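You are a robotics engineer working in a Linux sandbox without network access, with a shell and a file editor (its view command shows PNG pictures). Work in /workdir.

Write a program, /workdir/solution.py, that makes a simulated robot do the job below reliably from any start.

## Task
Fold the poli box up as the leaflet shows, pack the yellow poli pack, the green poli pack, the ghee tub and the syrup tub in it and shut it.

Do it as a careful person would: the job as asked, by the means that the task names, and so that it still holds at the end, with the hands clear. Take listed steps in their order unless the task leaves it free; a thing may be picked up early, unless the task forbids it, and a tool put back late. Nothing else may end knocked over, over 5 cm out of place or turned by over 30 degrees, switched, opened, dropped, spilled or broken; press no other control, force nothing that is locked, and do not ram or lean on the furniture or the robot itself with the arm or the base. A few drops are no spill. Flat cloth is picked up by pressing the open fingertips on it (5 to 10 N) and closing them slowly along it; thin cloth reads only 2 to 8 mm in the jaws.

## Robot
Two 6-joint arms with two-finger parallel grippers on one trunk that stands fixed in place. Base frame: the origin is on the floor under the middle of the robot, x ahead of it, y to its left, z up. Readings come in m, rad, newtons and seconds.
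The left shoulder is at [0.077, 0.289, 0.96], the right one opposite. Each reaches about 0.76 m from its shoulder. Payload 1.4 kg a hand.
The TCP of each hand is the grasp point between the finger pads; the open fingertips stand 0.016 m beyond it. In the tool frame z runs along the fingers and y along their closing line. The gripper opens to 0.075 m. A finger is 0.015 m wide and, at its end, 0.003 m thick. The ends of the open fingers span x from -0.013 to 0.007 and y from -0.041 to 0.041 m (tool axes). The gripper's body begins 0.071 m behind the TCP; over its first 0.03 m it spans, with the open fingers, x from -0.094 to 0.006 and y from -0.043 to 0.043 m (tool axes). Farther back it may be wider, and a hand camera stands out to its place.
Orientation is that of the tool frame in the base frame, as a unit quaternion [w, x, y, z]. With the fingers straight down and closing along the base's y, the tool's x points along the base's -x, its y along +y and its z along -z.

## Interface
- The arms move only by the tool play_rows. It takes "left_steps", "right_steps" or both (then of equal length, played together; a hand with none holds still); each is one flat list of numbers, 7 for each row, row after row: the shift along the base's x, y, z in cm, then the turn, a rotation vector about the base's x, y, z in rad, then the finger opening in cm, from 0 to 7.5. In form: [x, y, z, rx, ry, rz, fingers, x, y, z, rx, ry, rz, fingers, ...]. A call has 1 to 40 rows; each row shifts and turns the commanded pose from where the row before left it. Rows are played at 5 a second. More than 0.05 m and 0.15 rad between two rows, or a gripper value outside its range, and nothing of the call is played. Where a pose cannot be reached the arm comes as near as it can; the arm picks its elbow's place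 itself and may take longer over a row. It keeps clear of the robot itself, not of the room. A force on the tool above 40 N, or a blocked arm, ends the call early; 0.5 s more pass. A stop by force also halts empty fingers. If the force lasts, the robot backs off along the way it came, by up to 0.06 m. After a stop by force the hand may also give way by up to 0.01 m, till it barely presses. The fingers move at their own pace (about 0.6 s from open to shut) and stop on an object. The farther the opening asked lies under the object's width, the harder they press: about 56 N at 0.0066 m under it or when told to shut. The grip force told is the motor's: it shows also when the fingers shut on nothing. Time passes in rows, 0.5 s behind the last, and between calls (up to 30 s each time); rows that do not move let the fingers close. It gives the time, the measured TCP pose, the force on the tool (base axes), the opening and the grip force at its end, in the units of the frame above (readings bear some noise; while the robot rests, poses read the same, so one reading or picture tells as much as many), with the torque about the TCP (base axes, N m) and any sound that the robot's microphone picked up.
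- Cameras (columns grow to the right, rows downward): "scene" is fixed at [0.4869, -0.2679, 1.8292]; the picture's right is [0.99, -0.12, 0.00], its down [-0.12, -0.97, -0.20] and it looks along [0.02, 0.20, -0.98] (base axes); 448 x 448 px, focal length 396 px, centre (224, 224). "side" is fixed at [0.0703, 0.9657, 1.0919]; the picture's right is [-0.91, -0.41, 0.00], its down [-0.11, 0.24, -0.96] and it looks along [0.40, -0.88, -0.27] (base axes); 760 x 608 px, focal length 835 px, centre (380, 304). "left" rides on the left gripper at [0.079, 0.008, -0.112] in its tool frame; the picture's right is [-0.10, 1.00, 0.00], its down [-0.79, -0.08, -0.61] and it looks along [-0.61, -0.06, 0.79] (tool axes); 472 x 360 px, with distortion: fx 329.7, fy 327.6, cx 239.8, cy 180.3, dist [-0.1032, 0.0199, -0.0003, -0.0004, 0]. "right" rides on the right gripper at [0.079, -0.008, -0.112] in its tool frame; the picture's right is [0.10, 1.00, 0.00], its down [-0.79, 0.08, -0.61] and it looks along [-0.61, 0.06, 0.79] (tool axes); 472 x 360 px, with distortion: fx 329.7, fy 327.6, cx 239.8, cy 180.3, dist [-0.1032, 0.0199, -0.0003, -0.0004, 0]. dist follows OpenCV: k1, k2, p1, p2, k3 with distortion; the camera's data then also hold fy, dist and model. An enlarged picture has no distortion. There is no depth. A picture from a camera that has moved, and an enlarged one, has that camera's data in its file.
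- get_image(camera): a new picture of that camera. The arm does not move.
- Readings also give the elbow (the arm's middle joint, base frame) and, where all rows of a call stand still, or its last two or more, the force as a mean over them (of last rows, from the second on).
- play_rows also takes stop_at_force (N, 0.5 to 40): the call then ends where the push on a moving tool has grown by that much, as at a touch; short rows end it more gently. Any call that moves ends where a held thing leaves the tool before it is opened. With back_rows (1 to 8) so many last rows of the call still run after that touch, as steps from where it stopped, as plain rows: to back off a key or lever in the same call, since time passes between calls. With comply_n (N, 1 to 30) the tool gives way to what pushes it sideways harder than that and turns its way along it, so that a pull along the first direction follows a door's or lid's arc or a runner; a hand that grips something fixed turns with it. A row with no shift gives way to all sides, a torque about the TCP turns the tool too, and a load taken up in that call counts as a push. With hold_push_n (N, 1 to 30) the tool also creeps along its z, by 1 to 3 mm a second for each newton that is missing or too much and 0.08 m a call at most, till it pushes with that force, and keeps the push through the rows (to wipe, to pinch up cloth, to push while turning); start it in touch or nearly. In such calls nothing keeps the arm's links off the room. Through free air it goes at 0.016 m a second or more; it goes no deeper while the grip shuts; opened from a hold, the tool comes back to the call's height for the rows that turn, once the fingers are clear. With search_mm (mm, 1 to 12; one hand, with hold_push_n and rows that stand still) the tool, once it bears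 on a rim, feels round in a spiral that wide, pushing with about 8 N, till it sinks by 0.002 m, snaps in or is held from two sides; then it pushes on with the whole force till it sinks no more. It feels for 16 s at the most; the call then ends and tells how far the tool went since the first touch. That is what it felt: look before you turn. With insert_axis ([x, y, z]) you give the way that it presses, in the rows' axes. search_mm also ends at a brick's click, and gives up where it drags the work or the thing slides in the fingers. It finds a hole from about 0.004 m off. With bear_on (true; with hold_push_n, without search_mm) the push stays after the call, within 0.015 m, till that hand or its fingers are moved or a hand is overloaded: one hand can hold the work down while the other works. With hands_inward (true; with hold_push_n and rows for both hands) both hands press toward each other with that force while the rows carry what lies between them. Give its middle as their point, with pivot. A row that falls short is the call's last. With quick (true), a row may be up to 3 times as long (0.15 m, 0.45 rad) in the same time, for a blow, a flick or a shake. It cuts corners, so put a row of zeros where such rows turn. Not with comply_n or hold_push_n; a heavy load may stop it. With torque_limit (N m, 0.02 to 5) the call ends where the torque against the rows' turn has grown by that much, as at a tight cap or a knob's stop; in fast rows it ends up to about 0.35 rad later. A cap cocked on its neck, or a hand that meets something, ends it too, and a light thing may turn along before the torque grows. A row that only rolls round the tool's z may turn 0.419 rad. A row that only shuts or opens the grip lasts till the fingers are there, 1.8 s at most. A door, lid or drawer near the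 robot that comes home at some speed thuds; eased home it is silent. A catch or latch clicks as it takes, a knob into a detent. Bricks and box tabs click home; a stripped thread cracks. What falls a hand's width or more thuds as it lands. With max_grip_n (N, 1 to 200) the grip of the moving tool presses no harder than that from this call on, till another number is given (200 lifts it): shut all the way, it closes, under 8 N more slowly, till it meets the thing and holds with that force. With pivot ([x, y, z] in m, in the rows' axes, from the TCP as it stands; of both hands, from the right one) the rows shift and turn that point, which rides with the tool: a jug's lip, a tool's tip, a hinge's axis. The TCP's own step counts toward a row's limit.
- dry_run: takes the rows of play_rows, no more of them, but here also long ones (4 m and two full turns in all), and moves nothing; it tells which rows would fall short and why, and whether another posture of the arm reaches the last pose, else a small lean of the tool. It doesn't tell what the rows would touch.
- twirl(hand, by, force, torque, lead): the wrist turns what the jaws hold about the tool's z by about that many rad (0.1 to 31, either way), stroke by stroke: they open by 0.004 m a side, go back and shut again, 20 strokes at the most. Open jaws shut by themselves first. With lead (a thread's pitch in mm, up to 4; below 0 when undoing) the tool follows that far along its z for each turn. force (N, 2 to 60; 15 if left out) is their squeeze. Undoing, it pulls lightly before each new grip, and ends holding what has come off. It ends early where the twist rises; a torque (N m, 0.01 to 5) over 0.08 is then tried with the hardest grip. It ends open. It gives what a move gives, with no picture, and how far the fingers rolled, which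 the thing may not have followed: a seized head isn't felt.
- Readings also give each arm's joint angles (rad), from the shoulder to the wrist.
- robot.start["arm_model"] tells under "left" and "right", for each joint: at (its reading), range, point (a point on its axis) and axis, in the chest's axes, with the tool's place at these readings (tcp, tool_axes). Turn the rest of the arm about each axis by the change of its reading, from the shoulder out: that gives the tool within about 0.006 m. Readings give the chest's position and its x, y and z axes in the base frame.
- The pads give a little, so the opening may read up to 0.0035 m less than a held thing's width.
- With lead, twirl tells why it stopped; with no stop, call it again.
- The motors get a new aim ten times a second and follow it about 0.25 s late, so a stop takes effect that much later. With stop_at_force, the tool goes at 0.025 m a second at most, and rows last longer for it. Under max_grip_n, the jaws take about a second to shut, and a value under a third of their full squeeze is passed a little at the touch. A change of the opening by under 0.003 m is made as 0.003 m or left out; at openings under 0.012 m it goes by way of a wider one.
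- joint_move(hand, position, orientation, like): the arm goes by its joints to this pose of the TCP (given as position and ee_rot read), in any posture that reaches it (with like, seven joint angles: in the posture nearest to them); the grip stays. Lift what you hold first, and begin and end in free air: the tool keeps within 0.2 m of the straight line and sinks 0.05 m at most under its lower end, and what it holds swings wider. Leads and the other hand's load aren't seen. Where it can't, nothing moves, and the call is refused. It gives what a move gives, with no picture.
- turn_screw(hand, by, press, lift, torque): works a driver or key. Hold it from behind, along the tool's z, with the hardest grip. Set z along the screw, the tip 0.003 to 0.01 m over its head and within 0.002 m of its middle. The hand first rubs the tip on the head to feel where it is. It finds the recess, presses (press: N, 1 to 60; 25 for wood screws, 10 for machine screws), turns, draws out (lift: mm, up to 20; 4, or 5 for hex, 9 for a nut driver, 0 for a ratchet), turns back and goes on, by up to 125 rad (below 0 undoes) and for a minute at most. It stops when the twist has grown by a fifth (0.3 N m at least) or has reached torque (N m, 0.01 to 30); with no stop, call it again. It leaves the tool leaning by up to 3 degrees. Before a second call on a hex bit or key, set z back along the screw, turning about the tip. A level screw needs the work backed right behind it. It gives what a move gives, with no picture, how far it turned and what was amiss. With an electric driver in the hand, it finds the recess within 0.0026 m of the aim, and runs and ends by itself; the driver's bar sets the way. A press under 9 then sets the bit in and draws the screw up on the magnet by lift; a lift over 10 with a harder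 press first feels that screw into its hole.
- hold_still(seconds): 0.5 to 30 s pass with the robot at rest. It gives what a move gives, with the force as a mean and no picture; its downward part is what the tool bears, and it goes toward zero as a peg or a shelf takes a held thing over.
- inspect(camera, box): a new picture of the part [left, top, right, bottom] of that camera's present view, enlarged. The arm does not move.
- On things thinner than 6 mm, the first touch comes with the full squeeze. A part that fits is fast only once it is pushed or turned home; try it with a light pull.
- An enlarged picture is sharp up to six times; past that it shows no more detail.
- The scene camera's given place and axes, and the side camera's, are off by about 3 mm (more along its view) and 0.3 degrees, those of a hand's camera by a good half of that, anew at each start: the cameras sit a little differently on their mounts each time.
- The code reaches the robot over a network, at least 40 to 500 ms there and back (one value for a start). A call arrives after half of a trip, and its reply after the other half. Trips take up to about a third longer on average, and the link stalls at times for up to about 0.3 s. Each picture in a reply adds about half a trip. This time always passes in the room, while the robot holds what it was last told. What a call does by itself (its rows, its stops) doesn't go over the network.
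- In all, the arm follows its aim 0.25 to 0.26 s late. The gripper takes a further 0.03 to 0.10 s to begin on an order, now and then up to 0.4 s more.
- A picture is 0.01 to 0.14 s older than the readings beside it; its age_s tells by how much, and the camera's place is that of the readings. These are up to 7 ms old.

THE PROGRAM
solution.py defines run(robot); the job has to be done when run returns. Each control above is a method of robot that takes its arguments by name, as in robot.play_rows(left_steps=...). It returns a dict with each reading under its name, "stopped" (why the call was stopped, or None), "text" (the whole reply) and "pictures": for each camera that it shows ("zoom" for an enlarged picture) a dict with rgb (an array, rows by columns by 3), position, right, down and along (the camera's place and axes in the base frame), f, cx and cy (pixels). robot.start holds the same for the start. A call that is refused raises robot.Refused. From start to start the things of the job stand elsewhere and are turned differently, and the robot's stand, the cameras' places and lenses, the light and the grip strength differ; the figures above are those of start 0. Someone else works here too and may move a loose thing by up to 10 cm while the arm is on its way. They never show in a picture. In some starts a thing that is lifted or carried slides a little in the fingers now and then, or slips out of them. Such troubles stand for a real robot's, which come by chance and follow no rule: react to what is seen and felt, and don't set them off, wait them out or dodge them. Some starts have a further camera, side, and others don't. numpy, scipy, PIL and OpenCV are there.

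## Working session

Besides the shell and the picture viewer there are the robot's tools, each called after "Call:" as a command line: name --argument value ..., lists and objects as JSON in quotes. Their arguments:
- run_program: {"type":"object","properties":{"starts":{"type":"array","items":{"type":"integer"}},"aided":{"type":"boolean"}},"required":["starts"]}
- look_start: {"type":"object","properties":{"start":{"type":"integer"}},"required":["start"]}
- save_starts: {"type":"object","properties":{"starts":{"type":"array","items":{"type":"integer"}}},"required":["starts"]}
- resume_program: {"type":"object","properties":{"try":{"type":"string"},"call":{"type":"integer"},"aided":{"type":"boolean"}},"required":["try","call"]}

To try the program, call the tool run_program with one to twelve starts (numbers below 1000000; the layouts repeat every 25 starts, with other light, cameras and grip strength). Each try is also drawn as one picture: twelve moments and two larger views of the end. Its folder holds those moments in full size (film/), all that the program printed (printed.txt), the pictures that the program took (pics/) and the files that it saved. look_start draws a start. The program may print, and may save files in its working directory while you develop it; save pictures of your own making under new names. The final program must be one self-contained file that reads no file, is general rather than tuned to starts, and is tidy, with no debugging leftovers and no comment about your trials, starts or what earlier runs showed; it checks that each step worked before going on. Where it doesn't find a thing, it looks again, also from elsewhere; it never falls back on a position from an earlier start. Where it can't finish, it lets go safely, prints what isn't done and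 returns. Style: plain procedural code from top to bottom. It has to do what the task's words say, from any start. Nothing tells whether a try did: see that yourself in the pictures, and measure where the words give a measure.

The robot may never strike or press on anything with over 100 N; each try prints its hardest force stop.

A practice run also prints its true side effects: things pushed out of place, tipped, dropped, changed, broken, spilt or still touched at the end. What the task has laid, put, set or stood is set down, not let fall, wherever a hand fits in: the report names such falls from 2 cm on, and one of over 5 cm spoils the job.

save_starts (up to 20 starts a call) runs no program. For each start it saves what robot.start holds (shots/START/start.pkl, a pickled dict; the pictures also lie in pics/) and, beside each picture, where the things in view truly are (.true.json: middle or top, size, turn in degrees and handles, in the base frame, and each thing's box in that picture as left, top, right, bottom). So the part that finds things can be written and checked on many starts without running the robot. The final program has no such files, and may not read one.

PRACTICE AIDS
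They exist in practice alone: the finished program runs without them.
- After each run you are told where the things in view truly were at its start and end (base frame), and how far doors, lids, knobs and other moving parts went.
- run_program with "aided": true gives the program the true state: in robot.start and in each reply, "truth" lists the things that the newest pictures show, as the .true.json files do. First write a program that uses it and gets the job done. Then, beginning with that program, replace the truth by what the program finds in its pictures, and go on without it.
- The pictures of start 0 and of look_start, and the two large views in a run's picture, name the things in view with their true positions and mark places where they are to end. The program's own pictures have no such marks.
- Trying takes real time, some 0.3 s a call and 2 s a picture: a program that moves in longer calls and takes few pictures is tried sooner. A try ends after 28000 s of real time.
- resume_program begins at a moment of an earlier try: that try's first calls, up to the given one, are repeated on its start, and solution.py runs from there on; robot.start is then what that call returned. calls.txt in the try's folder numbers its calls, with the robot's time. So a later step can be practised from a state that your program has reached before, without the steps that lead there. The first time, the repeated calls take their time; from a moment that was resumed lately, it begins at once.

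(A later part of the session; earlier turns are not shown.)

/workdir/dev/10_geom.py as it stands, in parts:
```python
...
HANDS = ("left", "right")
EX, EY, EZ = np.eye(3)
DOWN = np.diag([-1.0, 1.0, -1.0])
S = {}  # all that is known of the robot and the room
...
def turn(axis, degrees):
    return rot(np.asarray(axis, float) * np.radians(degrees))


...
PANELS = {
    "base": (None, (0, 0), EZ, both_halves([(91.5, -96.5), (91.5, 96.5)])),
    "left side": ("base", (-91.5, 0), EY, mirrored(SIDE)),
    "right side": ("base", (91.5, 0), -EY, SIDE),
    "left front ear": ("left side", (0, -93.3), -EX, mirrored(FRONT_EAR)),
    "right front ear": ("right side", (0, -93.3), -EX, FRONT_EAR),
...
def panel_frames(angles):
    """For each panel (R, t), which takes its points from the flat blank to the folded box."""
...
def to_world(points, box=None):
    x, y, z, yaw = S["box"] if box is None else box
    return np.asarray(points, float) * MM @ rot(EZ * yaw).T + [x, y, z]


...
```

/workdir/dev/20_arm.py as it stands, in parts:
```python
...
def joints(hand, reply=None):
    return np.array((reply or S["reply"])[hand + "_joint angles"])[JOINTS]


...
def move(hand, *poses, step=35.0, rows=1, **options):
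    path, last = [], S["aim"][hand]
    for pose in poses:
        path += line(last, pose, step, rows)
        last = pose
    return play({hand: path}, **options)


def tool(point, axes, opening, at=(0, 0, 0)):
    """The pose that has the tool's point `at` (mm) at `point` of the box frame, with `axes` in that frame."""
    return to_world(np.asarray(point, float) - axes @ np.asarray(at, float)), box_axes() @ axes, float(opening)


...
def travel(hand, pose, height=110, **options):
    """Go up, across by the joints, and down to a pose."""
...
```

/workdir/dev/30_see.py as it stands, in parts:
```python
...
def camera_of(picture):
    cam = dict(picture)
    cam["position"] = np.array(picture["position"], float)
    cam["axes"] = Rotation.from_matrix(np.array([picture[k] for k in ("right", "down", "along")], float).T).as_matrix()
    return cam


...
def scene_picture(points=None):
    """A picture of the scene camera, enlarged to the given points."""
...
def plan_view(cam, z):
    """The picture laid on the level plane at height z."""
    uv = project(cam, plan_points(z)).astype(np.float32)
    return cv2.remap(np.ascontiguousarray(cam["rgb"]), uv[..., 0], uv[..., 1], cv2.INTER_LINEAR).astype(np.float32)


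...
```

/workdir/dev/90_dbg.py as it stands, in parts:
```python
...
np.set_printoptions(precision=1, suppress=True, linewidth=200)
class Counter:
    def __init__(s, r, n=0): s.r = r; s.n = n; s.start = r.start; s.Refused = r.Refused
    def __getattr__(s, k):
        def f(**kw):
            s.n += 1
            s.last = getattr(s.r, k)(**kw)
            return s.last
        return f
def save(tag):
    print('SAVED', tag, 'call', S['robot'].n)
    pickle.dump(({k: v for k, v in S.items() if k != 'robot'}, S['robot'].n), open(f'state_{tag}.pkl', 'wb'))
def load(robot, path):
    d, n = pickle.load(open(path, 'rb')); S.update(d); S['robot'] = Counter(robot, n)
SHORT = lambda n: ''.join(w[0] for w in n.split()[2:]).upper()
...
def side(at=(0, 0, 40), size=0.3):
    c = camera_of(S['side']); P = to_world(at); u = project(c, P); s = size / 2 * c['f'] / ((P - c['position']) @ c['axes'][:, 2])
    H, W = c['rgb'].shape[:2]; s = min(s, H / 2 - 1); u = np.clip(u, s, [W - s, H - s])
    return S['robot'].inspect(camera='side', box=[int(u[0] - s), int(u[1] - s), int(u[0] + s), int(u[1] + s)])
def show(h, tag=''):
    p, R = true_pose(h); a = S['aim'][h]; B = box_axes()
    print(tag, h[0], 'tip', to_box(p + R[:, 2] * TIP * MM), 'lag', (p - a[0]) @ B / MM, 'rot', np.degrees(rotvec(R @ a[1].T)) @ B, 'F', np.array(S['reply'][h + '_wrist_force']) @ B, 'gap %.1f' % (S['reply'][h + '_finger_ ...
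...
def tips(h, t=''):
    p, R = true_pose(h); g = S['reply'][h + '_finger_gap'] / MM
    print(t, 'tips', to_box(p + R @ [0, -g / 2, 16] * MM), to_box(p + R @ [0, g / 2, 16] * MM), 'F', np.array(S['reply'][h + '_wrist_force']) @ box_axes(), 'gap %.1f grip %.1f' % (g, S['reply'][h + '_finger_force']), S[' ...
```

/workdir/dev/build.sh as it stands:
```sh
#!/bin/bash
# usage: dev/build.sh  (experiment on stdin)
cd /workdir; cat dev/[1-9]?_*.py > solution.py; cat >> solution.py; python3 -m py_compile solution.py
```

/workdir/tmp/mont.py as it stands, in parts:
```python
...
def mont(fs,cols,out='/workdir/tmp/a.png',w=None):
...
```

View /workdir/start0/pics/000_side.png

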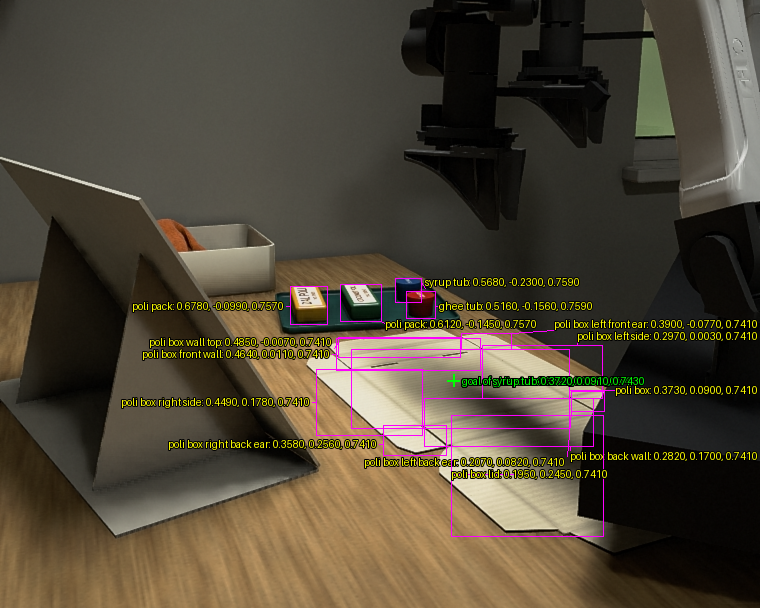

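```bash
cd /workdir; tail -n 40 solution.py; cat tmp/mont.py; ls runs/015_start0 runs/015_start0/pics | head -50; cat runs/015_start0/printed.txt
```

```text
    begin(Counter(robot)); S['side'] = robot.start['pictures'].get('side')
    S['flat edges'] = flat_edges(); S['sights'] = []; S['cal']['scene'] = np.zeros(6)
    for h in HANDS: park(h)
    S['scene'] = scene_picture()
    S['box'], score = find_blank(S['scene'], TABLE)
    sight_blank(scene_picture(to_world([[-150, -210, 0], [150, -210, 0], [-150, 370, 0], [150, 370, 0]])), 12)
    solve_calibration()
    for h in HANDS:
        calibrate(h, 6); park(h)
    print(S['box'] * [1000, 1000, 1000, 57.296], score)
    for h in HANDS: c = S['cal'][h]; print(h, np.degrees(c[:12]), c[12:15] * 1000)
    save('cal')
def tips(h, t=''):
    p, R = true_pose(h); g = S['reply'][h + '_finger_gap'] / MM
    print(t, 'tips', to_box(p + R @ [0, -g / 2, 16] * MM), to_box(p + R @ [0, g / 2, 16] * MM), 'F', np.array(S['reply'][h + '_wrist_force']) @ box_axes(), 'gap %.1f grip %.1f' % (g, S['reply'][h + '_finger_force']), S['reply']['stopped'] or '')
def run(robot):
    load(robot,'/workdir/runs/010_start0/state_cal.pkl')
    h='left'
    # one-handed, right back ear: tool +y = +Y
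    def P(lean,z,g,y=77,gap=75): return tool((112,y,z),turn(EX,-lean)@DOWN,g,(0,-gap/2,16))
    travel(h,P(3,12,75),60); tips(h)
    move(h,P(3,-25,75),step=8); tips(h,'press')
    move(h,P(3,-25,0),rows=6,max_grip_n=5); tips(h,'squeeze'); side((112,130,10),0.15)
    for a in (3,10,20):
        move(h,P(-a,-25,0,78,70),step=1); tips(h,a); angles(a,'side')
    move(h,P(-20,40,75),rows=3,max_grip_n=200); angles('rel','side')
    b=[t for t in S['robot'].last['truth'] if t['name']=='poli box'][0]
    S['box'][:2]=b['centre'][:2]
    A=turn(EZ,10)@turn(EY,-25)@DOWN
    travel('right',tool((20,-60,10),A,0,(0,0,16))); move('right',tool((20,-60,-25),A,0,(0,0,16)),step=8)
    E=(0,37.5,16)
    for lean in (5,30):
        B=turn(EX,-lean)@DOWN
        travel('left',tool((112,156,10),B,75,E),60)
        for y,z in ((156,-7),(140,-4),(127,-4)):
            move('left',tool((112,y,z),B,75,E),step=5); tips(h,(y,z))
        for y,z in ((127,8),(124,18),(118,28),(110,36)):
            move('left',tool((112,y,z),B,75,E),step=2); tips(h,z); angles(z,'side')
        move('left',tool((112,165,36),B,75,E)); angles('rel','side')
    move('right',tool((20,-60,20),A,0,(0,0,16)))
import sys,cv2,numpy as np
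def mont(fs,cols,out='/workdir/tmp/a.png',w=None):
    ims=[cv2.imread(f) if isinstance(f,str) else f for f in fs]
    w=w or min(760,1500//cols)
    ims=[cv2.resize(i,(w,int(i.shape[0]*w/i.shape[1])),interpolation=cv2.INTER_AREA) for i in ims]
    h=max(i.shape[0] for i in ims)
    ims=[np.pad(i,((0,h-i.shape[0]),(0,0),(0,0))) for i in ims]
    for i,f in zip(ims,fs):
        if isinstance(f,str): cv2.putText(i,f.split('/')[-1][:-4],(3,14),0,.5,(0,255,255))
    while len(ims)%cols: ims.append(ims[0]*0)
    im=np.vstack([np.hstack(ims[a:a+cols]) for a in range(0,len(ims),cols)])
    im=(255*(im/255.)**0.65).astype(np.uint8)
    cv2.imwrite(out,im)
if __name__=='__main__': mont(sys.argv[2:],int(sys.argv[1]))
runs/015_start0:
calls.txt
film
film.png
pics
printed.txt
solution.py

runs/015_start0/pics:
053_zoom.json
053_zoom.png
055_zoom.json
055_zoom.png
058_zoom.json
058_zoom.png
060_zoom.json
060_zoom.png
062_zoom.json
062_zoom.png
072_zoom.json
072_zoom.png
074_zoom.json
074_zoom.png
077_zoom.json
077_zoom.png
079_zoom.json
079_zoom.png
081_zoom.json
081_zoom.png
088_zoom.json
088_zoom.png
090_zoom.json
090_zoom.png
093_zoom.json
093_zoom.png
095_zoom.json
095_zoom.png
097_zoom.json
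097_zoom.png
 tips [114.5  76.4  13. ] [114.7 151.4   8.8] F [ 2.7 -2.2  0.5] gap 75.1 grip 0.1 
press tips [113.7  77.5   2.5] [114.  152.5  -1. ] F [-1.1  3.  24.3] gap 75.1 grip 0.1 
squeeze tips [113.6  83.    1.9] [113.9 151.9  -0.7] F [ 0.3  5.7 24. ] gap 69.0 grip 4.6 
3 tips [113.8  83.7   1.6] [114.1 149.9   4.8] F [ 0.4  7.8 19. ] gap 66.3 grip 4.6 
3 #36 RBE=7 [(array([1., 2., 3.]), np.float64(0.3), 0)]
10 tips [113.9  84.4   2.1] [114.3 147.9  13.7] F [ 2.   2.6 16.8] gap 64.6 grip 8.4 
10 #38 RBE=16 [(array([1., 2., 3.]), np.float64(0.3), 0)]
20 tips [113.9  84.2   2.3] [114.3 143.8  24.5] F [ 0.   2.5 13.2] gap 63.6 grip 3.5 
20 #40 RBE=28 [(array([0., 1., 3.]), np.float64(0.3), 0)]
rel #42 RBE=9 [(array([0., 1., 3.]), np.float64(0.3), 0)]
(156, -7) tips [113.7  80.5   7.2] [113.7 155.3   0.5] F [-0.6  0.5  6.2] gap 75.1 grip 0.1 
(140, -4) tips [112.7  78.7   4.3] [112.8 153.7   0.7] F [0.6 4.4 3.3] gap 75.1 grip 0.0 
(127, -4) tips [112.   72.1   3.3] [112.  146.9   1.1] F [-0.2  7.9  5.6] gap 74.8 grip 0.1 
8 tips [112.   71.2   6.1] [112.  146.3   4. ] F [ 1.5  3.7 -0.5] gap 75.1 grip 0.6 
8 #50 RBE=12 [(array([ 4., -0.,  2.]), np.float64(0.3), 0)]
18 tips [111.8  68.6  16.5] [112.1 143.7  14.5] F [ 1.5  2.8 -0.9] gap 75.1 grip 0.3 
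18 #52 RBE=24 [(array([ 5., -1.,  2.]), np.float64(0.3), 0)]
28 tips [111.9  63.1  26. ] [112.2 138.2  24.1] F [ 1.4  3.5 -0.5] gap 75.1 grip 0.0 
28 #54 RBE=35 [(array([ 5., -1.,  2.]), np.float64(0.3), 0)]
36 tips [110.2  54.3  34.7] [110.3 129.3  32.9] F [-0.5  3.3  0. ] gap 75.1 grip 0.1 
36 #56 RBE=50 [(array([ 5., -1.,  2.]), np.float64(0.3), 0)]
rel #58 RBE=23 [(array([ 5., -1.,  2.]), np.float64(0.3), 0)]
(156, -7) tips [113.7  90.7  39.6] [113.1 155.2   1.7] F [-1.5  3.9 11.5] gap 74.8 grip 0.0 
(140, -4) tips [114.8  87.8  37.2] [112.6 153.9   1.6] F [ 0.8 11.2 16.7] gap 75.1 grip 0.1 
(127, -4) tips [115.   85.6  33.8] [112.5 153.4   1.5] F [-0.2 14.5 21.4] gap 75.1 grip 1.0 
8 tips [114.7  85.3  33.6] [112.4 153.4   2.2] F [2.4 7.8 6.2] gap 75.1 grip 0.3 
8 #64 RBE=23 [(array([ 5., -1.,  2.]), np.float64(0.3), 0)]
18 tips [111.8  66.6  47.9] [111.4 132.7  12. ] F [-0.4  0.9 -1. ] gap 75.1 grip 0.0 
18 #66 RBE=30 [(array([ 5., -1.,  2.]), np.float64(0.3), 0)]
28 tips [111.7  58.7  59. ] [111.2 124.5  22.8] F [ 0.1  1.4 -0.5] gap 75.1 grip 0.0 
28 #68 RBE=44 [(array([ 5., -1.,  2.]), np.float64(0.3), 0)]
36 tips [109.9  50.7  68. ] [109.6 116.4  31.6] F [ 0.4  1.3 -1.4] gap 75.1 grip 0.1 
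36 #70 RBE=56 [(array([ 5., -1.,  2.]), np.float64(0.3), 0)]
rel #72 RBE=28 [(array([ 5., -1.,  2.]), np.float64(0.3), 0)]
```

```bash
cd /workdir; python3 tmp/mont.py 4 runs/015_start0/pics/{053,055,058,060}_zoom.png runs/015_start0/pics/{072,074,077,079}_zoom.png
```

```text
(no output)
```

View /workdir/tmp/a.png

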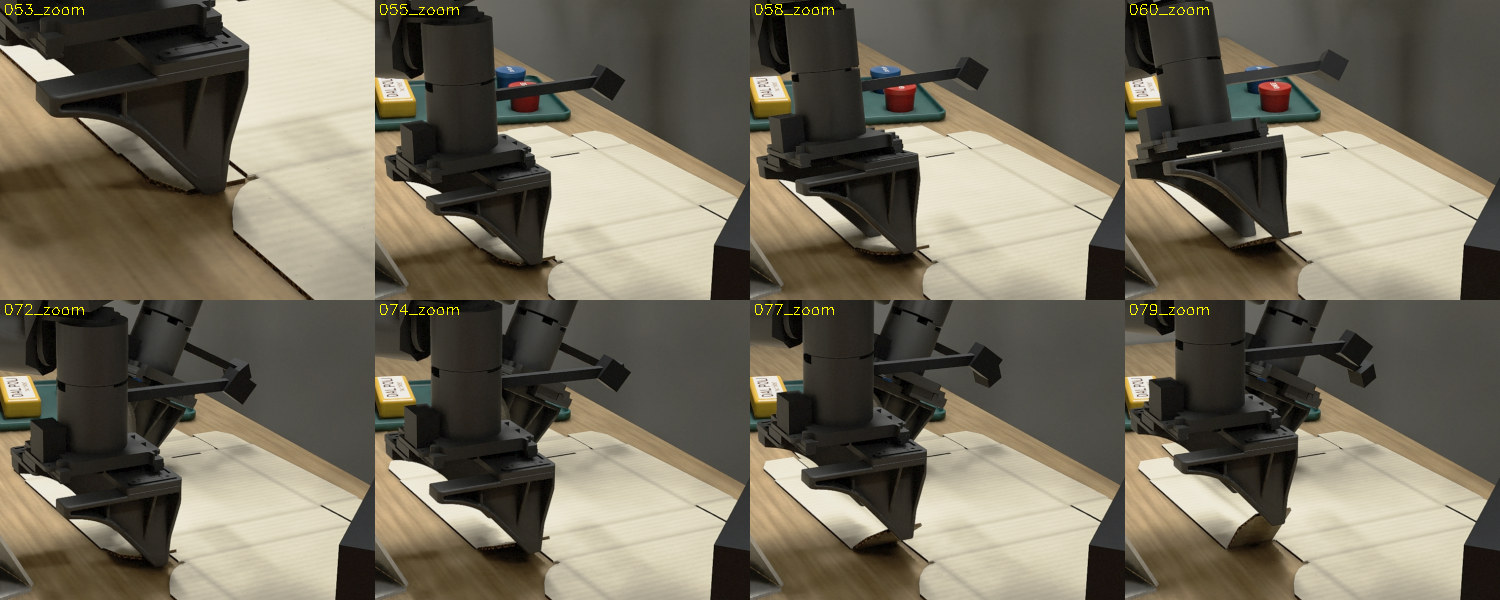

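```bash
cd /workdir; cat >> dev/90_dbg.py <<'E'
def truth(cam='scene'):
    if cam == 'scene': scene_picture(to_world([[-150, -200, 0], [150, -200, 0], [-150, 200, 0], [150, 200, 0]])); r = S['robot'].last
    elif cam == 'side': r = side()
    else: r = S['robot'].get_image(camera=cam)
    return r.get('truth', [])
def tsync(tag='', cam='side'):
    T = truth(cam); b = [t for t in T if t['name'] == 'poli box']
    if b:
        v = np.r_[b[0]['centre'][:2], 0, np.radians(b[0]['yaw'])]
        if 'toff' not in S: S['toff'] = S['box'] - v
        old = S['box'].copy(); S['box'] = v + S['toff']
        d = (S['box'] - old) * [1000, 1000, 1000, 57.3]
    print(tag, '#%d' % S['robot'].n, ' '.join(f"{SHORT(t['name'])}={t['now']:.0f}" for t in T if 'now' in t and abs(t['now']) > .6), ('moved', d[[0, 1, 3]].round().tolist(), 'tilt', b[0]['tilt']) if b and (np.abs(d).max() > 1.1 or b[0]['tilt']) else '')
    return {t['name'][9:]: t['now'] for t in T if 'now' in t}
E
dev/build.sh <<'E'
def run(robot):
    load(robot,'/workdir/runs/010_start0/state_cal.pkl')
    h='left'; tsync()
    A=turn(EZ,10)@turn(EY,-25)@DOWN
    travel('right',tool((20,-60,10),A,0,(0,0,16))); move('right',tool((20,-60,-25),A,0,(0,0,16)),step=8)
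    E=(0,37.5,16); B=turn(EX,-5)@DOWN
    P=lambda y,z,x=112,B=B: tool((x,y,z),B,75,E)
    travel(h,P(156,10),60)
    move(h,P(156,-7),P(140,-4),P(127,-4),step=5)
    move(h,P(127,8),P(124,18),P(118,28),P(110,36),step=3); tsync('lift')
    for y,z in ((90,36),(70,35),(58,26),(50,14),(50,-10)):
        move(h,P(y,z),step=6); tips(h,(y,z)); tsync('held')
        move(h,P(y+45,max(z,20)+25),P(150,60)); tsync('  rest')
        if z==36: 
            robot.hold_still(seconds=20); S['robot'].n+=1; tsync('  later')
        if z>0: move(h,P(150,36))
    move(h,P(150,90))
    # side by direct friction, negative lean, faster
    for lean,over,step in ((-8,35,10),(0,45,10)):
        B=turn(EZ,-90)@turn(EX,-lean)@DOWN
        Q=lambda x,z: tool((x,30,z),B,75,E)
        travel(h,Q(148,10),80); move(h,Q(148,-7),Q(135,-4),Q(140-over,-4),step=5); tips(h,'push'); tsync()
        move(h,Q(140-over,10),Q(140-over,22),step=step); tips(h,'up'); tsync('side')
        move(h,Q(160,30)); tsync('rest')
    move('right',tool((20,-60,20),A,0,(0,0,16)))
E
```

```text
(no output)
```

Call:
resume_program --try "010_start0" --call 30 --aided true

```text
start 0: the program ran to its end; ended at 210 s after 49 calls; force stops 0; side effects: none; picture: runs/016_start0/film.png
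truly, at the start (base frame, m): poli box middle [0.373, 0.09, 0.741], turned 49.0 degrees; poli pack middle [0.678, -0.099, 0.757], turned -55.0 degrees; poli box inside top [0.372, 0.091, 0.743], turned 49.0 degrees; poli pack middle [0.612, -0.145, 0.757], turned -55.0 degrees; ghee tub middle [0.516, -0.156, 0.759], turned -55.0 degrees; syrup tub middle [0.568, -0.23, 0.759], turned -55.0 degrees; poli box back wall middle [0.282, 0.17, 0.741], turned to -0.0 degrees (shut 90.0, open 0.0); poli box left side middle [0.297, 0.003, 0.741], turned to 0.0 degrees (shut 90.0, open 0.0); poli box left back ear middle [0.207, 0.082, 0.741], turned to 0.0 degrees (shut 90.0, open 0.0); poli box right side middle [0.449, 0.178, 0.741], turned to 0.0 degrees (shut 90.0, open 0.0); poli box right back ear middle [0.358, 0.256, 0.741], turned to 0.0 degrees (shut 90.0, open 0.0); poli box front wall middle [0.464, 0.011, 0.741], turned to -0.0 degrees (shut 90.0, open 0.0); poli box left front ear middle [0.39, -0.077, 0.741], turned to -0.0 degrees (shut 90.0, open 0.0); poli box lid middle [0.195, 0.245, 0.741], turned to 0.0 degrees (shut 90.0, open 0.0); poli box wall top middle [0.485, -0.007, 0.741], turned to -0.0 degrees (shut 90.0, open 0.0); poli box left lid wing middle [0.123, 0.168, 0.741], turned to 0.0 degrees (shut 90.0, open 0.0)
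truly, at the end (base frame, m): poli box middle [0.377, 0.093, 0.741], turned 49.0 degrees; poli pack middle [0.678, -0.099, 0.757], turned -55.0 degrees; poli box inside top [0.375, 0.094, 0.743], turned 49.0 degrees; poli pack middle [0.612, -0.145, 0.757], turned -55.0 degrees; ghee tub middle [0.516, -0.156, 0.759], turned -55.0 degrees; syrup tub middle [0.568, -0.23, 0.759], turned -55.0 degrees; poli box right side middle [0.452, 0.181, 0.742], turned to 0.0 degrees (shut 90.0, open 0.0); poli box front wall middle [0.468, 0.015, 0.742], turned to 0.0 degrees (shut 90.0, open 0.0); poli box right back ear middle [0.362, 0.258, 0.751], turned to 21.0 degrees (shut 90.0, open 0.0); poli box wall top middle [0.489, -0.003, 0.742], turned to -0.0 degrees (shut 90.0, open 0.0); poli box inner wall middle [0.509, -0.021, 0.742], turned to -0.0 degrees (shut 90.0, open 0.0); poli box right front ear middle [0.545, 0.101, 0.742], turned to 0.0 degrees (shut 90.0, open 0.0); poli box back wall middle [0.285, 0.172, 0.741], turned to 0.0 degrees (shut 90.0, open 0.0); poli box left side middle [0.301, 0.005, 0.742], turned to 0.0 degrees (shut 90.0, open 0.0); poli box left front ear middle [0.394, -0.074, 0.742], turned to 0.0 degrees (shut 90.0, open 0.0); poli box right lid wing middle [0.264, 0.329, 0.742], turned to 0.0 degrees (shut 90.0, open 0.0)
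truly, parts that move: poli box back wall turns from 90 (shut) to 0 (open) degrees: -0 at the start, -0 to -0 on the way, 0 at the end; poli box left side turns from 90 (shut) to 0 (open) degrees: 0 at the start, 0 to 0 on the way, 0 at the end; poli box left back ear turns from 90 (shut) to 0 (open) degrees: 0 at the start, 0 to 0 on the way, 0 at the end; poli box right side turns from 90 (shut) to 0 (open) degrees: 0 at the start, 0 to 0.4 on the way, 0 at the end; poli box right back ear turns from 90 (shut) to 0 (open) degrees: 0 at the start, 0 to 47.7 on the way, 21 at the end; poli box front wall turns from 90 (shut) to 0 (open) degrees: -0 at the start, -0 to -0 on the way, 0 at the end; poli box left front ear turns from 90 (shut) to 0 (open) degrees: -0 at the start, -0 to -0 on the way, 0 at the end; poli box lid turns from 90 (shut) to 0 (open) degrees: 0 at the start, 0 to 0 on the way, 0 at the end
 #31  
lift #37 RBE=35 ('moved', [3.0, 2.0, 0.0], 'tilt', 0)
(90, 36) tips [108.4  54.9  37.6] [109.4 129.9  41.2] F [-0.4  8.   5.2] gap 75.1 grip 0.5 
held #39 RBE=48 
  rest #41 RBE=21 
  later #43 RBE=21 
(70, 35) tips [112.8  -2.9  41.1] [113.1  71.8  34.2] F [-2.3  5.   0.8] gap 75.1 grip 0.1 
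held #46 RBE=21 
  rest #48 RBE=21 
(58, 26) tips [111.6 -15.2  32.3] [111.8  59.6  25.3] F [-2.3  3.8  0.8] gap 75.1 grip 0.1 
held #51 RBE=21 
  rest #53 RBE=21 
(50, 14) tips [111.7 -23.7  19.7] [111.9  51.1  12.7] F [-1.5  3.7  0.2] gap 75.1 grip 0.0 
held #56 RBE=21 
  rest #58 RBE=21 
(50, -10) tips [111.6   3.9   2.5] [112.   78.4   2.2] F [-1.9 10.6  9.1] gap 74.5 grip 0.2 
held #61 RBE=21 
  rest #63 RBE=21 
short: ['left hand out of reach, approached as far as the arm can: row 2 (row 2: the arm would meet the other arm; short by 0.004 m and 0.0 rad)']
push tips [91.6 19.2  5.6] [165.2  22.8  20.1] F [2.5 2.2 3.7] gap 75.1 grip 0.0 
 #67 RBE=21 
short: ['left hand out of reach, approached as far as the arm can: row 1 (row 1: the arm would meet the other arm; short by 0.009 m and 0.017 rad)']
up tips [91.6 19.3  5.6] [165.2  23.   20.1] F [2.6 1.7 4. ] gap 75.1 grip 0.0 
side #69 RBE=21 
rest #71 RBE=21 
short: ['left hand out of reach, approached as far as the arm can: row 6 (row 6: the arm would meet the other arm; short by 0.005 m and 0.0 rad)']
push tips [77.6 42.   2.5] [152.   41.5   3.1] F [6.  2.4 8.4] gap 74.5 grip 0.2 
 #74 RBE=21 
short: ['left hand out of reach, approached as far as the arm can: row 1 (row 1: the arm would meet the other arm; short by 0.01 m and 0.0 rad)']
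up tips [76.9 41.3  2.2] [151.4  40.9   2.9] F [5.6 2.  9.2] gap 74.5 grip 0.0 
side #76 RBE=21 
rest #78 RBE=21
```

```bash
cd /workdir; cat >> dev/90_dbg.py <<'E'
def fp(panel, p, **ang):
    A = {n: 0.0 for n in PANELS}; A.update({k.replace('_', ' '): v for k, v in ang.items()})
    R, t = panel_frames(A)[panel]; return R @ np.array(p, float) + t
E
dev/build.sh <<'E'
def run(robot):
    load(robot,'/workdir/runs/010_start0/state_cal.pkl')
    h='left'; tsync()
    A=turn(EZ,10)@turn(EY,-25)@DOWN
    travel('right',tool((-30,-70,10),A,0,(0,0,16))); move('right',tool((-30,-70,-25),A,0,(0,0,16)),step=8)
    E=(0,37.5,16); B=turn(EX,-5)@DOWN
    P=lambda y,z,x=112,B=B: tool((x,y,z),B,75,E)
    travel(h,P(156,10),60)
    move(h,P(156,-7),P(140,-4),P(127,-4),step=5)
    def arc(a,r): return tool(fp('right back ear',(112,93.3+r,0),right_back_ear=a),B,75,(0,37.5,12))
    move(h,*[arc(a,np.interp(a,[0,30,60,90],[35,38,44,46])) for a in range(10,91,10)],step=4); tips(h); tsync('lift')
    for top in (105,120,135,150,165,180):
        move(h,*[arc(a,44) for a in range(60,top+1,15) if a>=90 or top>105],step=6); tips(h,top); tsync('held')
        move(h,*[arc(a,50) for a in range(top,29,-15)]); tsync('  rest')
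    move(h,P(150,90)); tsync(); save('ear')
E
```

```text
(no output)
```

Call:
resume_program --try "010_start0" --call 30 --aided true

```text
start 0: the program ran to its end; ended at 175 s after 33 calls; force stops 0; side effects: poli box is still touched; picture: runs/017_start0/film.png
truly, at the start (base frame, m): poli box middle [0.373, 0.09, 0.741], turned 49.0 degrees; poli pack middle [0.678, -0.099, 0.757], turned -55.0 degrees; poli box inside top [0.372, 0.091, 0.743], turned 49.0 degrees; poli pack middle [0.612, -0.145, 0.757], turned -55.0 degrees; ghee tub middle [0.516, -0.156, 0.759], turned -55.0 degrees; syrup tub middle [0.568, -0.23, 0.759], turned -55.0 degrees; poli box back wall middle [0.282, 0.17, 0.741], turned to -0.0 degrees (shut 90.0, open 0.0); poli box left side middle [0.297, 0.003, 0.741], turned to 0.0 degrees (shut 90.0, open 0.0); poli box left back ear middle [0.207, 0.082, 0.741], turned to 0.0 degrees (shut 90.0, open 0.0); poli box right side middle [0.449, 0.178, 0.741], turned to 0.0 degrees (shut 90.0, open 0.0); poli box right back ear middle [0.358, 0.256, 0.741], turned to 0.0 degrees (shut 90.0, open 0.0); poli box front wall middle [0.464, 0.011, 0.741], turned to -0.0 degrees (shut 90.0, open 0.0); poli box left front ear middle [0.39, -0.077, 0.741], turned to -0.0 degrees (shut 90.0, open 0.0); poli box lid middle [0.195, 0.245, 0.741], turned to 0.0 degrees (shut 90.0, open 0.0); poli box wall top middle [0.485, -0.007, 0.741], turned to -0.0 degrees (shut 90.0, open 0.0); poli box left lid wing middle [0.123, 0.168, 0.741], turned to 0.0 degrees (shut 90.0, open 0.0)
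truly, at the end (base frame, m): poli box middle [0.376, 0.093, 0.741], turned 49.0 degrees; poli pack middle [0.678, -0.099, 0.757], turned -55.0 degrees; poli box inside top [0.375, 0.094, 0.743], turned 49.0 degrees; poli pack middle [0.612, -0.145, 0.757], turned -55.0 degrees; ghee tub middle [0.516, -0.156, 0.759], turned -55.0 degrees; syrup tub middle [0.568, -0.23, 0.759], turned -55.0 degrees; poli box front wall middle [0.468, 0.014, 0.741], turned to 0.0 degrees (shut 90.0, open 0.0); poli box right back ear middle [0.384, 0.238, 0.768], turned to 99.0 degrees (shut 90.0, open 0.0); poli box wall top middle [0.488, -0.004, 0.742], turned to -0.0 degrees (shut 90.0, open 0.0); poli box left front ear middle [0.393, -0.075, 0.742], turned to 0.0 degrees (shut 90.0, open 0.0); poli box left side middle [0.301, 0.005, 0.742], turned to 0.0 degrees (shut 90.0, open 0.0); poli box inner wall middle [0.509, -0.021, 0.742], turned to -0.0 degrees (shut 90.0, open 0.0); poli box back wall middle [0.285, 0.172, 0.741], turned to 0.0 degrees (shut 90.0, open 0.0); poli box right side middle [0.452, 0.181, 0.741], turned to -0.0 degrees (shut 90.0, open 0.0); poli box right front ear middle [0.544, 0.101, 0.742], turned to 0.0 degrees (shut 90.0, open 0.0); poli box right lid wing middle [0.264, 0.329, 0.742], turned to -0.0 degrees (shut 90.0, open 0.0)
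truly, parts that move: poli box back wall turns from 90 (shut) to 0 (open) degrees: -0 at the start, -0 to -0 on the way, 0 at the end; poli box left side turns from 90 (shut) to 0 (open) degrees: 0 at the start, 0 to 0 on the way, 0 at the end; poli box left back ear turns from 90 (shut) to 0 (open) degrees: 0 at the start, 0 to 0 on the way, 0 at the end; poli box right side turns from 90 (shut) to 0 (open) degrees: 0 at the start, 0 to 0.1 on the way, -0 at the end; poli box right back ear turns from 90 (shut) to 0 (open) degrees: 0 at the start, 0 to 172 on the way, 99 at the end; poli box front wall turns from 90 (shut) to 0 (open) degrees: -0 at the start, -0 to -0 on the way, 0 at the end; poli box left front ear turns from 90 (shut) to 0 (open) degrees: -0 at the start, -0 to -0 on the way, 0 at the end; poli box lid turns from 90 (shut) to 0 (open) degrees: 0 at the start, 0 to 0 on the way, 0 at the end
 #31  
 tips [112.4  44.7  49.6] [113.  119.8  48.8] F [-1.2  8.2  4.4] gap 75.1 grip 0.3 
lift #37 RBE=61 ('moved', [2.0, 2.0, 0.0], 'tilt', 0)
105 tips [109.6  36.6  51.7] [110.4 111.7  52.2] F [-2.   8.8  7.9] gap 75.1 grip 0.4 
held #39 RBE=70 
  rest #41 RBE=24 
120 tips [111.2   0.7  58.8] [111.5  75.2  52.4] F [-1.2  0.1  5.8] gap 74.8 grip 0.1 
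held #43 RBE=121 
  rest #45 RBE=63 
135 tips [111.9  -8.1  36.8] [112.1  66.7  30.6] F [-0.9  3.1  0.2] gap 75.1 grip 0.0 
held #47 RBE=135 
  rest #49 RBE=72 
150 tips [113.2 -15.   28.4] [113.4  59.8  22. ] F [-0.2  3.1  1.1] gap 75.1 grip 0.1 
held #51 RBE=150 
  rest #53 RBE=82 
165 tips [112.6 -19.9  19.1] [112.6  54.9  12.7] F [-0.8  2.   1.4] gap 75.1 grip 0.2 
held #55 RBE=166 
  rest #57 RBE=92 
180 tips [113.  -21.1  14.2] [113.1  53.8   8. ] F [-0.6  3.2  5.1] gap 75.1 grip 0.0 
held #59 RBE=172 
  rest #61 RBE=99 
 #63 RBE=99 
SAVED ear call 63
```

```bash
cd /workdir
cat tmp/t_plan.py | head -30; python3 - <<'E'
import json,glob
print(json.dumps(json.load(open(glob.glob('/workdir/shots/0/pics/*scene.true.json')[0])))[:300])
import collections
c=collections.Counter()
for s in range(25):
    for f in glob.glob(f'/workdir/shots/{s}/pics/*scene.true.json'):
        T=json.load(open(f)); T=T if isinstance(T,list) else T['things']
        c.update(t['name'] for t in T)
print(c)
E
```

```text
import pickle,json,time,sys
sys.path.insert(0,'tmp'); from mont import mont
for f in ('10_geom','20_arm','30_see'): exec(open(f'dev/{f}.py').read())
PLAN=(-0.2,-0.8,0.004,300,400)
ims=[]
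for i,z in [(2,.893),(4,.893),(13,.893),(24,.893)]+[(i,.743) for i in (1,3,4,8,10,12,14,17,18,19,23,24)]:
    s=pickle.load(open(f'shots/{i}/start.pkl','rb'))
    v=plan_view(camera_of(s['pictures']['scene']),z).astype(np.uint8)[:,:,::-1].copy()
    for k in range(0,400,25): v[:,k]=v[:,k]//2+(60 if k!=200 else 127)
    for k in range(0,300,25): v[k]=v[k]//2+(60 if k!=50 else 127)
    v=v[::-1,::-1].copy(); cv2.putText(v,str(i),(5,20),0,.7,(0,255,255),2)
    ims.append(v)
mont(ims,4,w=400)
{"time_s": 0.0, "things": [{"name": "poli box", "centre": [0.373, 0.09, 0.741], "size": [0.183, 0.193, 0.003], "yaw": 49.0, "tilt": 0, "foot_top_z": [0.74, 0.743], "box": [123, 151, 215, 227]}, {"name": "poli pack", "centre": [0.678, -0.099, 0.757], "size": [0.125, 0.046, 0.026], "yaw": -55.0, "tilt
Counter({'poli pack': 50, 'poli box': 25, 'poli box inside': 25, 'ghee tub': 25, 'syrup tub': 25, 'poli box left side': 25, 'poli box left front ear': 25, 'poli box back wall': 24, 'poli box right side': 24, 'poli box front wall': 24, 'poli box wall top': 22, 'poli box left back ear': 21, 'poli box right back ear': 18, 'poli box inner wall': 17, 'poli box lid': 15, 'poli box left lid wing': 12, 'poli box right front ear': 11, 'order tray': 5, 'poli box right lid wing': 2, 'poli box lid flap': 2, 'box leaflet': 1})
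```

```bash
cd /workdir; cat > tmp/t_all.py <<'E'
import pickle,json,time,sys,glob
sys.path.insert(0,'tmp'); from mont import mont
for f in ('10_geom','20_arm','30_see'): exec(open(f'dev/{f}.py').read())
PLAN=(-0.05,-0.7,0.005,210,300)
ims=[]
for i in range(25):
    s=pickle.load(open(f'shots/{i}/start.pkl','rb'))
    v=plan_view(camera_of(s['pictures']['scene']),.743).astype(np.uint8)[:,:,::-1].copy()
    T=json.load(open(glob.glob(f'shots/{i}/pics/*scene.true.json')[0]))['things']
    b=[t for t in T if t['name']=='poli box'][0]; box=[*b['centre'][:2],.74,np.radians(b['yaw'])]
    px=lambda P:np.round((np.array(P)[:,:2]-PLAN[:2])/PLAN[2]).astype(np.int32)[:,::-1].copy()
    for n,(_,_,_,o) in PANELS.items(): cv2.polylines(v,[px(to_world(np.c_[o,np.zeros(len(o))],box))],True,(0,0,160))
    cv2.polylines(v,[px([[-.06,-.42],[.18,-.42],[.18,.42],[-.06,.42]])],True,(0,255,0))
    for y in(-.3,.3): cv2.circle(v,tuple(px([[.06,y]])[0].tolist()),int(.53/PLAN[2]),(200,200,0))
    v=v[::-1,::-1].copy(); cv2.putText(v,f"{i} {b['yaw']:.0f}",(5,20),0,.6,(0,255,255),2)
    ims.append(v)
mont(ims,5,w=300)
E
python3 tmp/t_all.py
```

```text
(no output)
```

View /workdir/tmp/a.png

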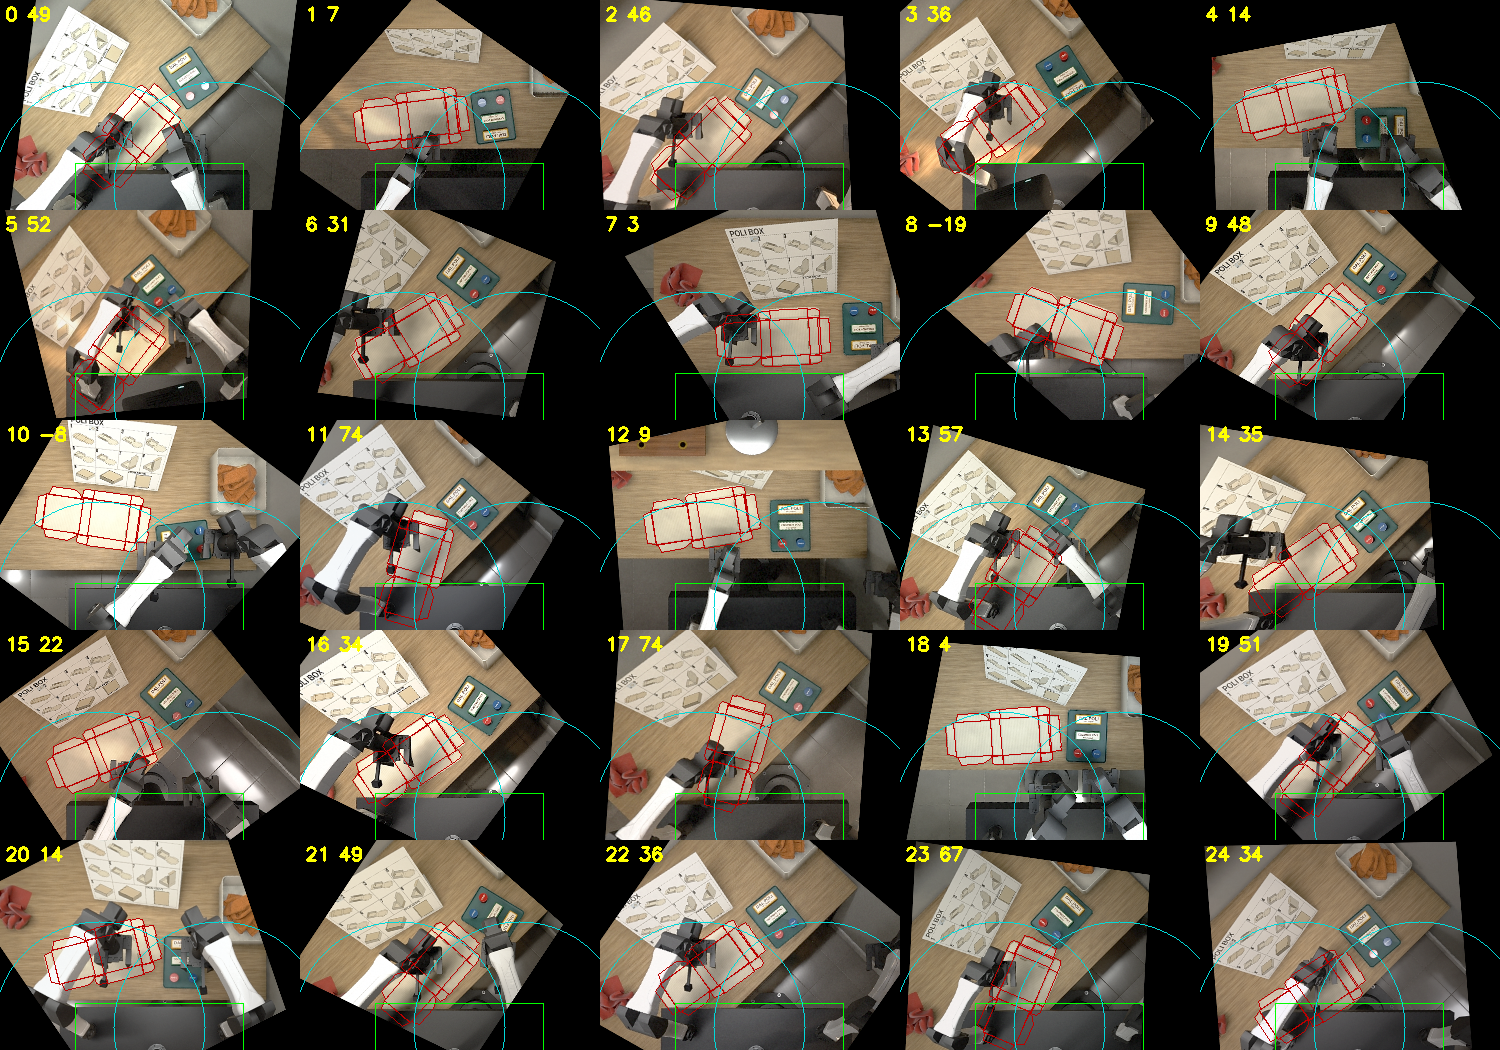

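```bash
cd /workdir; python3 - <<'E'
s=open('dev/90_dbg.py').read()
s=s.replace("""            return s.last
""","""            if k == 'play_rows' and not s.last['stopped'] and 'out of reach' not in s.last['text']:
                for h in HANDS:
                    LOG.append((h, s.n, h + '_steps' in kw, S['sent'][h], joints(h, s.last), s.last[h + '_position'], s.last[h + '_ee_rot'], s.last[h + '_wrist_force'], s.last[h + '_moment']))
            return s.last
""").replace("class Counter:","LOG = []\ndef dump(): pickle.dump((LOG, S['arms'], S['chest']), open('log.pkl', 'wb'))\nclass Counter:")
open('dev/90_dbg.py','w').write(s)
E
dev/build.sh <<'E'
def run(robot):
    load(robot,'/workdir/runs/010_start0/state_cal.pkl')
    h='left'; tsync()
    A=turn(EX,40)@turn(EZ,0)@DOWN
    H=lambda z: tool((10,-50,z),A,0,(0,0,16))
    travel('right',H(10)); 
    for z in (0,-10,-20,-30): move('right',H(z),step=8); show('right')
    tsync()
    E=(0,37.5,16)
    for lean,over,step in ((-8,35,10),(0,45,10),(8,55,10),(-15,55,10)):
        B=turn(EZ,-90)@turn(EX,-lean)@DOWN
        Q=lambda x,z: tool((x,60,z),B,75 if lean>=0 else 20,(0,37.5 if lean>=0 else 10,16))
        travel(h,Q(148,10),80); move(h,Q(148,-7),Q(135,-4),step=5); move(h,Q(140-over,-4),step=5); tips(h,'push'); tsync()
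        move(h,Q(140-over,10),step=step); tips(h,'up'); tsync('side')
        move(h,Q(140-over,22),step=step); tips(h,'up'); tsync('side')
        move(h,Q(160,30)); a=tsync('rest')
        if a.get('right side',0)>2: break
    move('right',H(20)); dump()
E
```

```text
(no output)
```

Call:
resume_program --try "010_start0" --call 30 --aided true

```text
start 0: the program ran to its end; ended at 172 s after 48 calls; force stops 0; side effects: none; picture: runs/018_start0/film.png
truly, at the start (base frame, m): poli box middle [0.373, 0.09, 0.741], turned 49.0 degrees; poli pack middle [0.678, -0.099, 0.757], turned -55.0 degrees; poli box inside top [0.372, 0.091, 0.743], turned 49.0 degrees; poli pack middle [0.612, -0.145, 0.757], turned -55.0 degrees; ghee tub middle [0.516, -0.156, 0.759], turned -55.0 degrees; syrup tub middle [0.568, -0.23, 0.759], turned -55.0 degrees; poli box back wall middle [0.282, 0.17, 0.741], turned to -0.0 degrees (shut 90.0, open 0.0); poli box left side middle [0.297, 0.003, 0.741], turned to 0.0 degrees (shut 90.0, open 0.0); poli box left back ear middle [0.207, 0.082, 0.741], turned to 0.0 degrees (shut 90.0, open 0.0); poli box right side middle [0.449, 0.178, 0.741], turned to 0.0 degrees (shut 90.0, open 0.0); poli box right back ear middle [0.358, 0.256, 0.741], turned to 0.0 degrees (shut 90.0, open 0.0); poli box front wall middle [0.464, 0.011, 0.741], turned to -0.0 degrees (shut 90.0, open 0.0); poli box left front ear middle [0.39, -0.077, 0.741], turned to -0.0 degrees (shut 90.0, open 0.0); poli box lid middle [0.195, 0.245, 0.741], turned to 0.0 degrees (shut 90.0, open 0.0); poli box wall top middle [0.485, -0.007, 0.741], turned to -0.0 degrees (shut 90.0, open 0.0); poli box left lid wing middle [0.123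, 0.168, 0.741], turned to 0.0 degrees (shut 90.0, open 0.0)
truly, at the end (base frame, m): poli box middle [0.355, 0.071, 0.742], turned 48.0 degrees; poli pack middle [0.678, -0.099, 0.757], turned -55.0 degrees; poli box inside top [0.354, 0.072, 0.743], turned 48.0 degrees; poli pack middle [0.612, -0.145, 0.757], turned -55.0 degrees; ghee tub middle [0.516, -0.156, 0.759], turned -55.0 degrees; syrup tub middle [0.568, -0.23, 0.759], turned -55.0 degrees; poli box right back ear middle [0.343, 0.237, 0.742], turned to 0.4 degrees (shut 90.0, open 0.0); poli box right side middle [0.433, 0.157, 0.742], turned to -0.1 degrees (shut 90.0, open 0.0); poli box front wall middle [0.445, -0.01, 0.742], turned to -0.0 degrees (shut 90.0, open 0.0); poli box wall top middle [0.466, -0.029, 0.742], turned to 0.0 degrees (shut 90.0, open 0.0); poli box right front ear middle [0.524, 0.075, 0.742], turned to 0.0 degrees (shut 90.0, open 0.0); poli box inner wall middle [0.486, -0.047, 0.742], turned to 0.0 degrees (shut 90.0, open 0.0); poli box back wall middle [0.266, 0.151, 0.742], turned to -0.0 degrees (shut 90.0, open 0.0); poli box left side middle [0.278, -0.015, 0.742], turned to -0.0 degrees (shut 90.0, open 0.0); poli box left front ear middle [0.369, -0.097, 0.742], turned to 0.0 degrees (shut 90.0, open 0.0); poli box right lid wing middle [0.248, 0.309, 0.742], turned to 0.0 degrees (shut 90.0, open 0.0)
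truly, parts that move: poli box back wall turns from 90 (shut) to 0 (open) degrees: -0 at the start, -0 to -0 on the way, -0 at the end; poli box left side turns from 90 (shut) to 0 (open) degrees: 0 at the start, 0 to 0 on the way, -0 at the end; poli box left back ear turns from 90 (shut) to 0 (open) degrees: 0 at the start, 0 to 0 on the way, 0 at the end; poli box right side turns from 90 (shut) to 0 (open) degrees: 0 at the start, -0.2 to 0 on the way, -0.1 at the end; poli box right back ear turns from 90 (shut) to 0 (open) degrees: 0 at the start, 0 to 0.4 on the way, 0.4 at the end; poli box front wall turns from 90 (shut) to 0 (open) degrees: -0 at the start, -0 to -0 on the way, -0 at the end; poli box left front ear turns from 90 (shut) to 0 (open) degrees: -0 at the start, -0 to -0 on the way, 0 at the end; poli box lid turns from 90 (shut) to 0 (open) degrees: 0 at the start, 0 to 0 on the way, 0 at the end
0.6 10.1] gap 74.8 grip 0.0 
 #51  
short: ['left hand out of reach, approached as far as the arm can: row 1 (row 1: the arm would meet the other arm; short by 0.009 m and 0.0 rad)']
up tips [56.3 62.3  4.5] [131.   62.5   2.2] F [ 0.7 -0.  10.4] gap 74.8 grip 0.2 
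side #53  
short: ['left hand out of reach, approached as far as the arm can: row 1 (row 1: the arm would meet the other arm; short by 0.008 m and 0.0 rad)']
up tips [56.3 62.3  4.5] [131.   62.5   2.2] F [ 1.3 -0.2 10.1] gap 74.8 grip 0.0 
side #55  
rest #57  
short: ['left hand out of reach, approached as far as the arm can: row 6 (row 6: the arm would meet the other arm; short by 0.003 m and 0.0 rad)']
push tips [60.5 56.7  3.3] [135.5  56.5  -0.8] F [ 6.3 -0.1  9.8] gap 75.1 grip 2.5 
 #61  
short: ['left hand out of reach, approached as far as the arm can: row 1 (row 1: the arm would meet the other arm; short by 0.009 m and 0.017 rad)']
up tips [61.3 57.4  3.2] [136.3  57.3  -0.8] F [ 5.6 -0.5 10.1] gap 75.1 grip 2.0 
side #63  
short: ['left hand out of reach, approached as far as the arm can: row 1 (row 1: the arm would meet the other arm; short by 0.009 m and 0.017 rad)']
up tips [61.2 57.5  3.2] [136.2  57.3  -0.8] F [ 5.1  1.1 10.4] gap 75.1 grip 2.1 
side #65  
rest #67  ('moved', [-9.0, -7.0, 0.0], 'tilt', 0)
short: ['left hand out of reach, approached as far as the arm can: row 11 (row 11: the arm would meet the other arm; short by 0.009 m and 0.0 rad)']
short: ['left hand out of reach, approached as far as the arm can: row 1 (row 1: the arm would meet the other arm; short by 0.005 m and 0.017 rad)']
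short: ['left hand out of reach, approached as far as the arm can: row 1 (row 1: the arm would meet the other arm; short by 0.005 m and 0.017 rad)']
push tips [96.  62.9 35.4] [115.9  62.9  38. ] F [ 0.7 -0.2  0.7] gap 20.1 grip 0.0 
 #71  
short: ['left hand out of reach, approached as far as the arm can: row 1 (row 1: the arm would meet the other arm; short by 0.009 m and 0.017 rad)']
up tips [96.  62.9 35.4] [115.9  62.9  38. ] F [0.2 0.3 0.3] gap 20.1 grip 0.0 
side #73  
short: ['left hand out of reach, approached as far as the arm can: row 1 (row 1: the arm would meet the other arm; short by 0.01 m and 0.035 rad)']
up tips [95.9 62.9 35.3] [115.8  62.9  37.9] F [-0.  -0.1  1.3] gap 20.1 grip 0.0 
side #75  
rest #77  
short: ["right hand out of reach, approached as far as the arm can: row 1 (row 1: the arm can't take that pose from this posture; short by 0.023 m and 0.087 rad)"]
```

```bash
cd /workdir; head -c 1500 runs/018_start0/printed.txt; ls runs/018_start0/pics | head -5; python3 tmp/mont.py 2 $(ls runs/018_start0/pics/*.png | sed -n '2p;3p')
```

```text
 #31  
unreachable right [ 0.6  1.4  0.5  1.3  0.9 -0.4] -0.2849608465124365
short: ["right hand out of reach, approached as far as the arm can: row 35 (row 35: the arm can't take that pose from this posture; short by 0.017 m and 0.052 rad)"]
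short: ["right hand out of reach, approached as far as the arm can: row 1 (row 1: the arm can't take that pose from this posture; short by 0.006 m and 0.017 rad)"]
 r tip [  5.5 -48.9  75.9] lag [0. 0. 0.] rot [0. 0. 0.] F [-1.5  0.4  0.4] gap 0.0  ["right hand out of reach, approached as far as the arm can: row 1 (row 1: the arm can't take that pose from this posture; short by 0.006 m and 0.017 rad)"]
short: ["right hand out of reach, approached as far as the arm can: row 1 (row 1: the arm can't take that pose from this posture; short by 0.005 m and 0.017 rad)"]
 r tip [  4.2 -48.6  72.1] lag [0. 0. 0.] rot [0. 0. 0.] F [ 1.1 -0.9  1.2] gap 0.0  ["right hand out of reach, approached as far as the arm can: row 1 (row 1: the arm can't take that pose from this posture; short by 0.005 m and 0.017 rad)"]
short: ["right hand out of reach, approached as far as the arm can: row 1 (row 1: the arm can't take that pose from this posture; short by 0.005 m and 0.017 rad)"]
 r tip [  1.7 -47.2  67.5] lag [0. 0. 0.] rot [0. 0. 0.] F [-3.8 -0.2  2.3] gap 0.0  ["right hand out of reach, approached as far as the arm can: row 1 (row 1: the arm can't take that pose from this posture; short by 0.005 m and 0.017 rad)"]
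short: ["right hand out of reach, appro048_zoom.json
048_zoom.png
055_zoom.json
055_zoom.png
060_zoom.json
```

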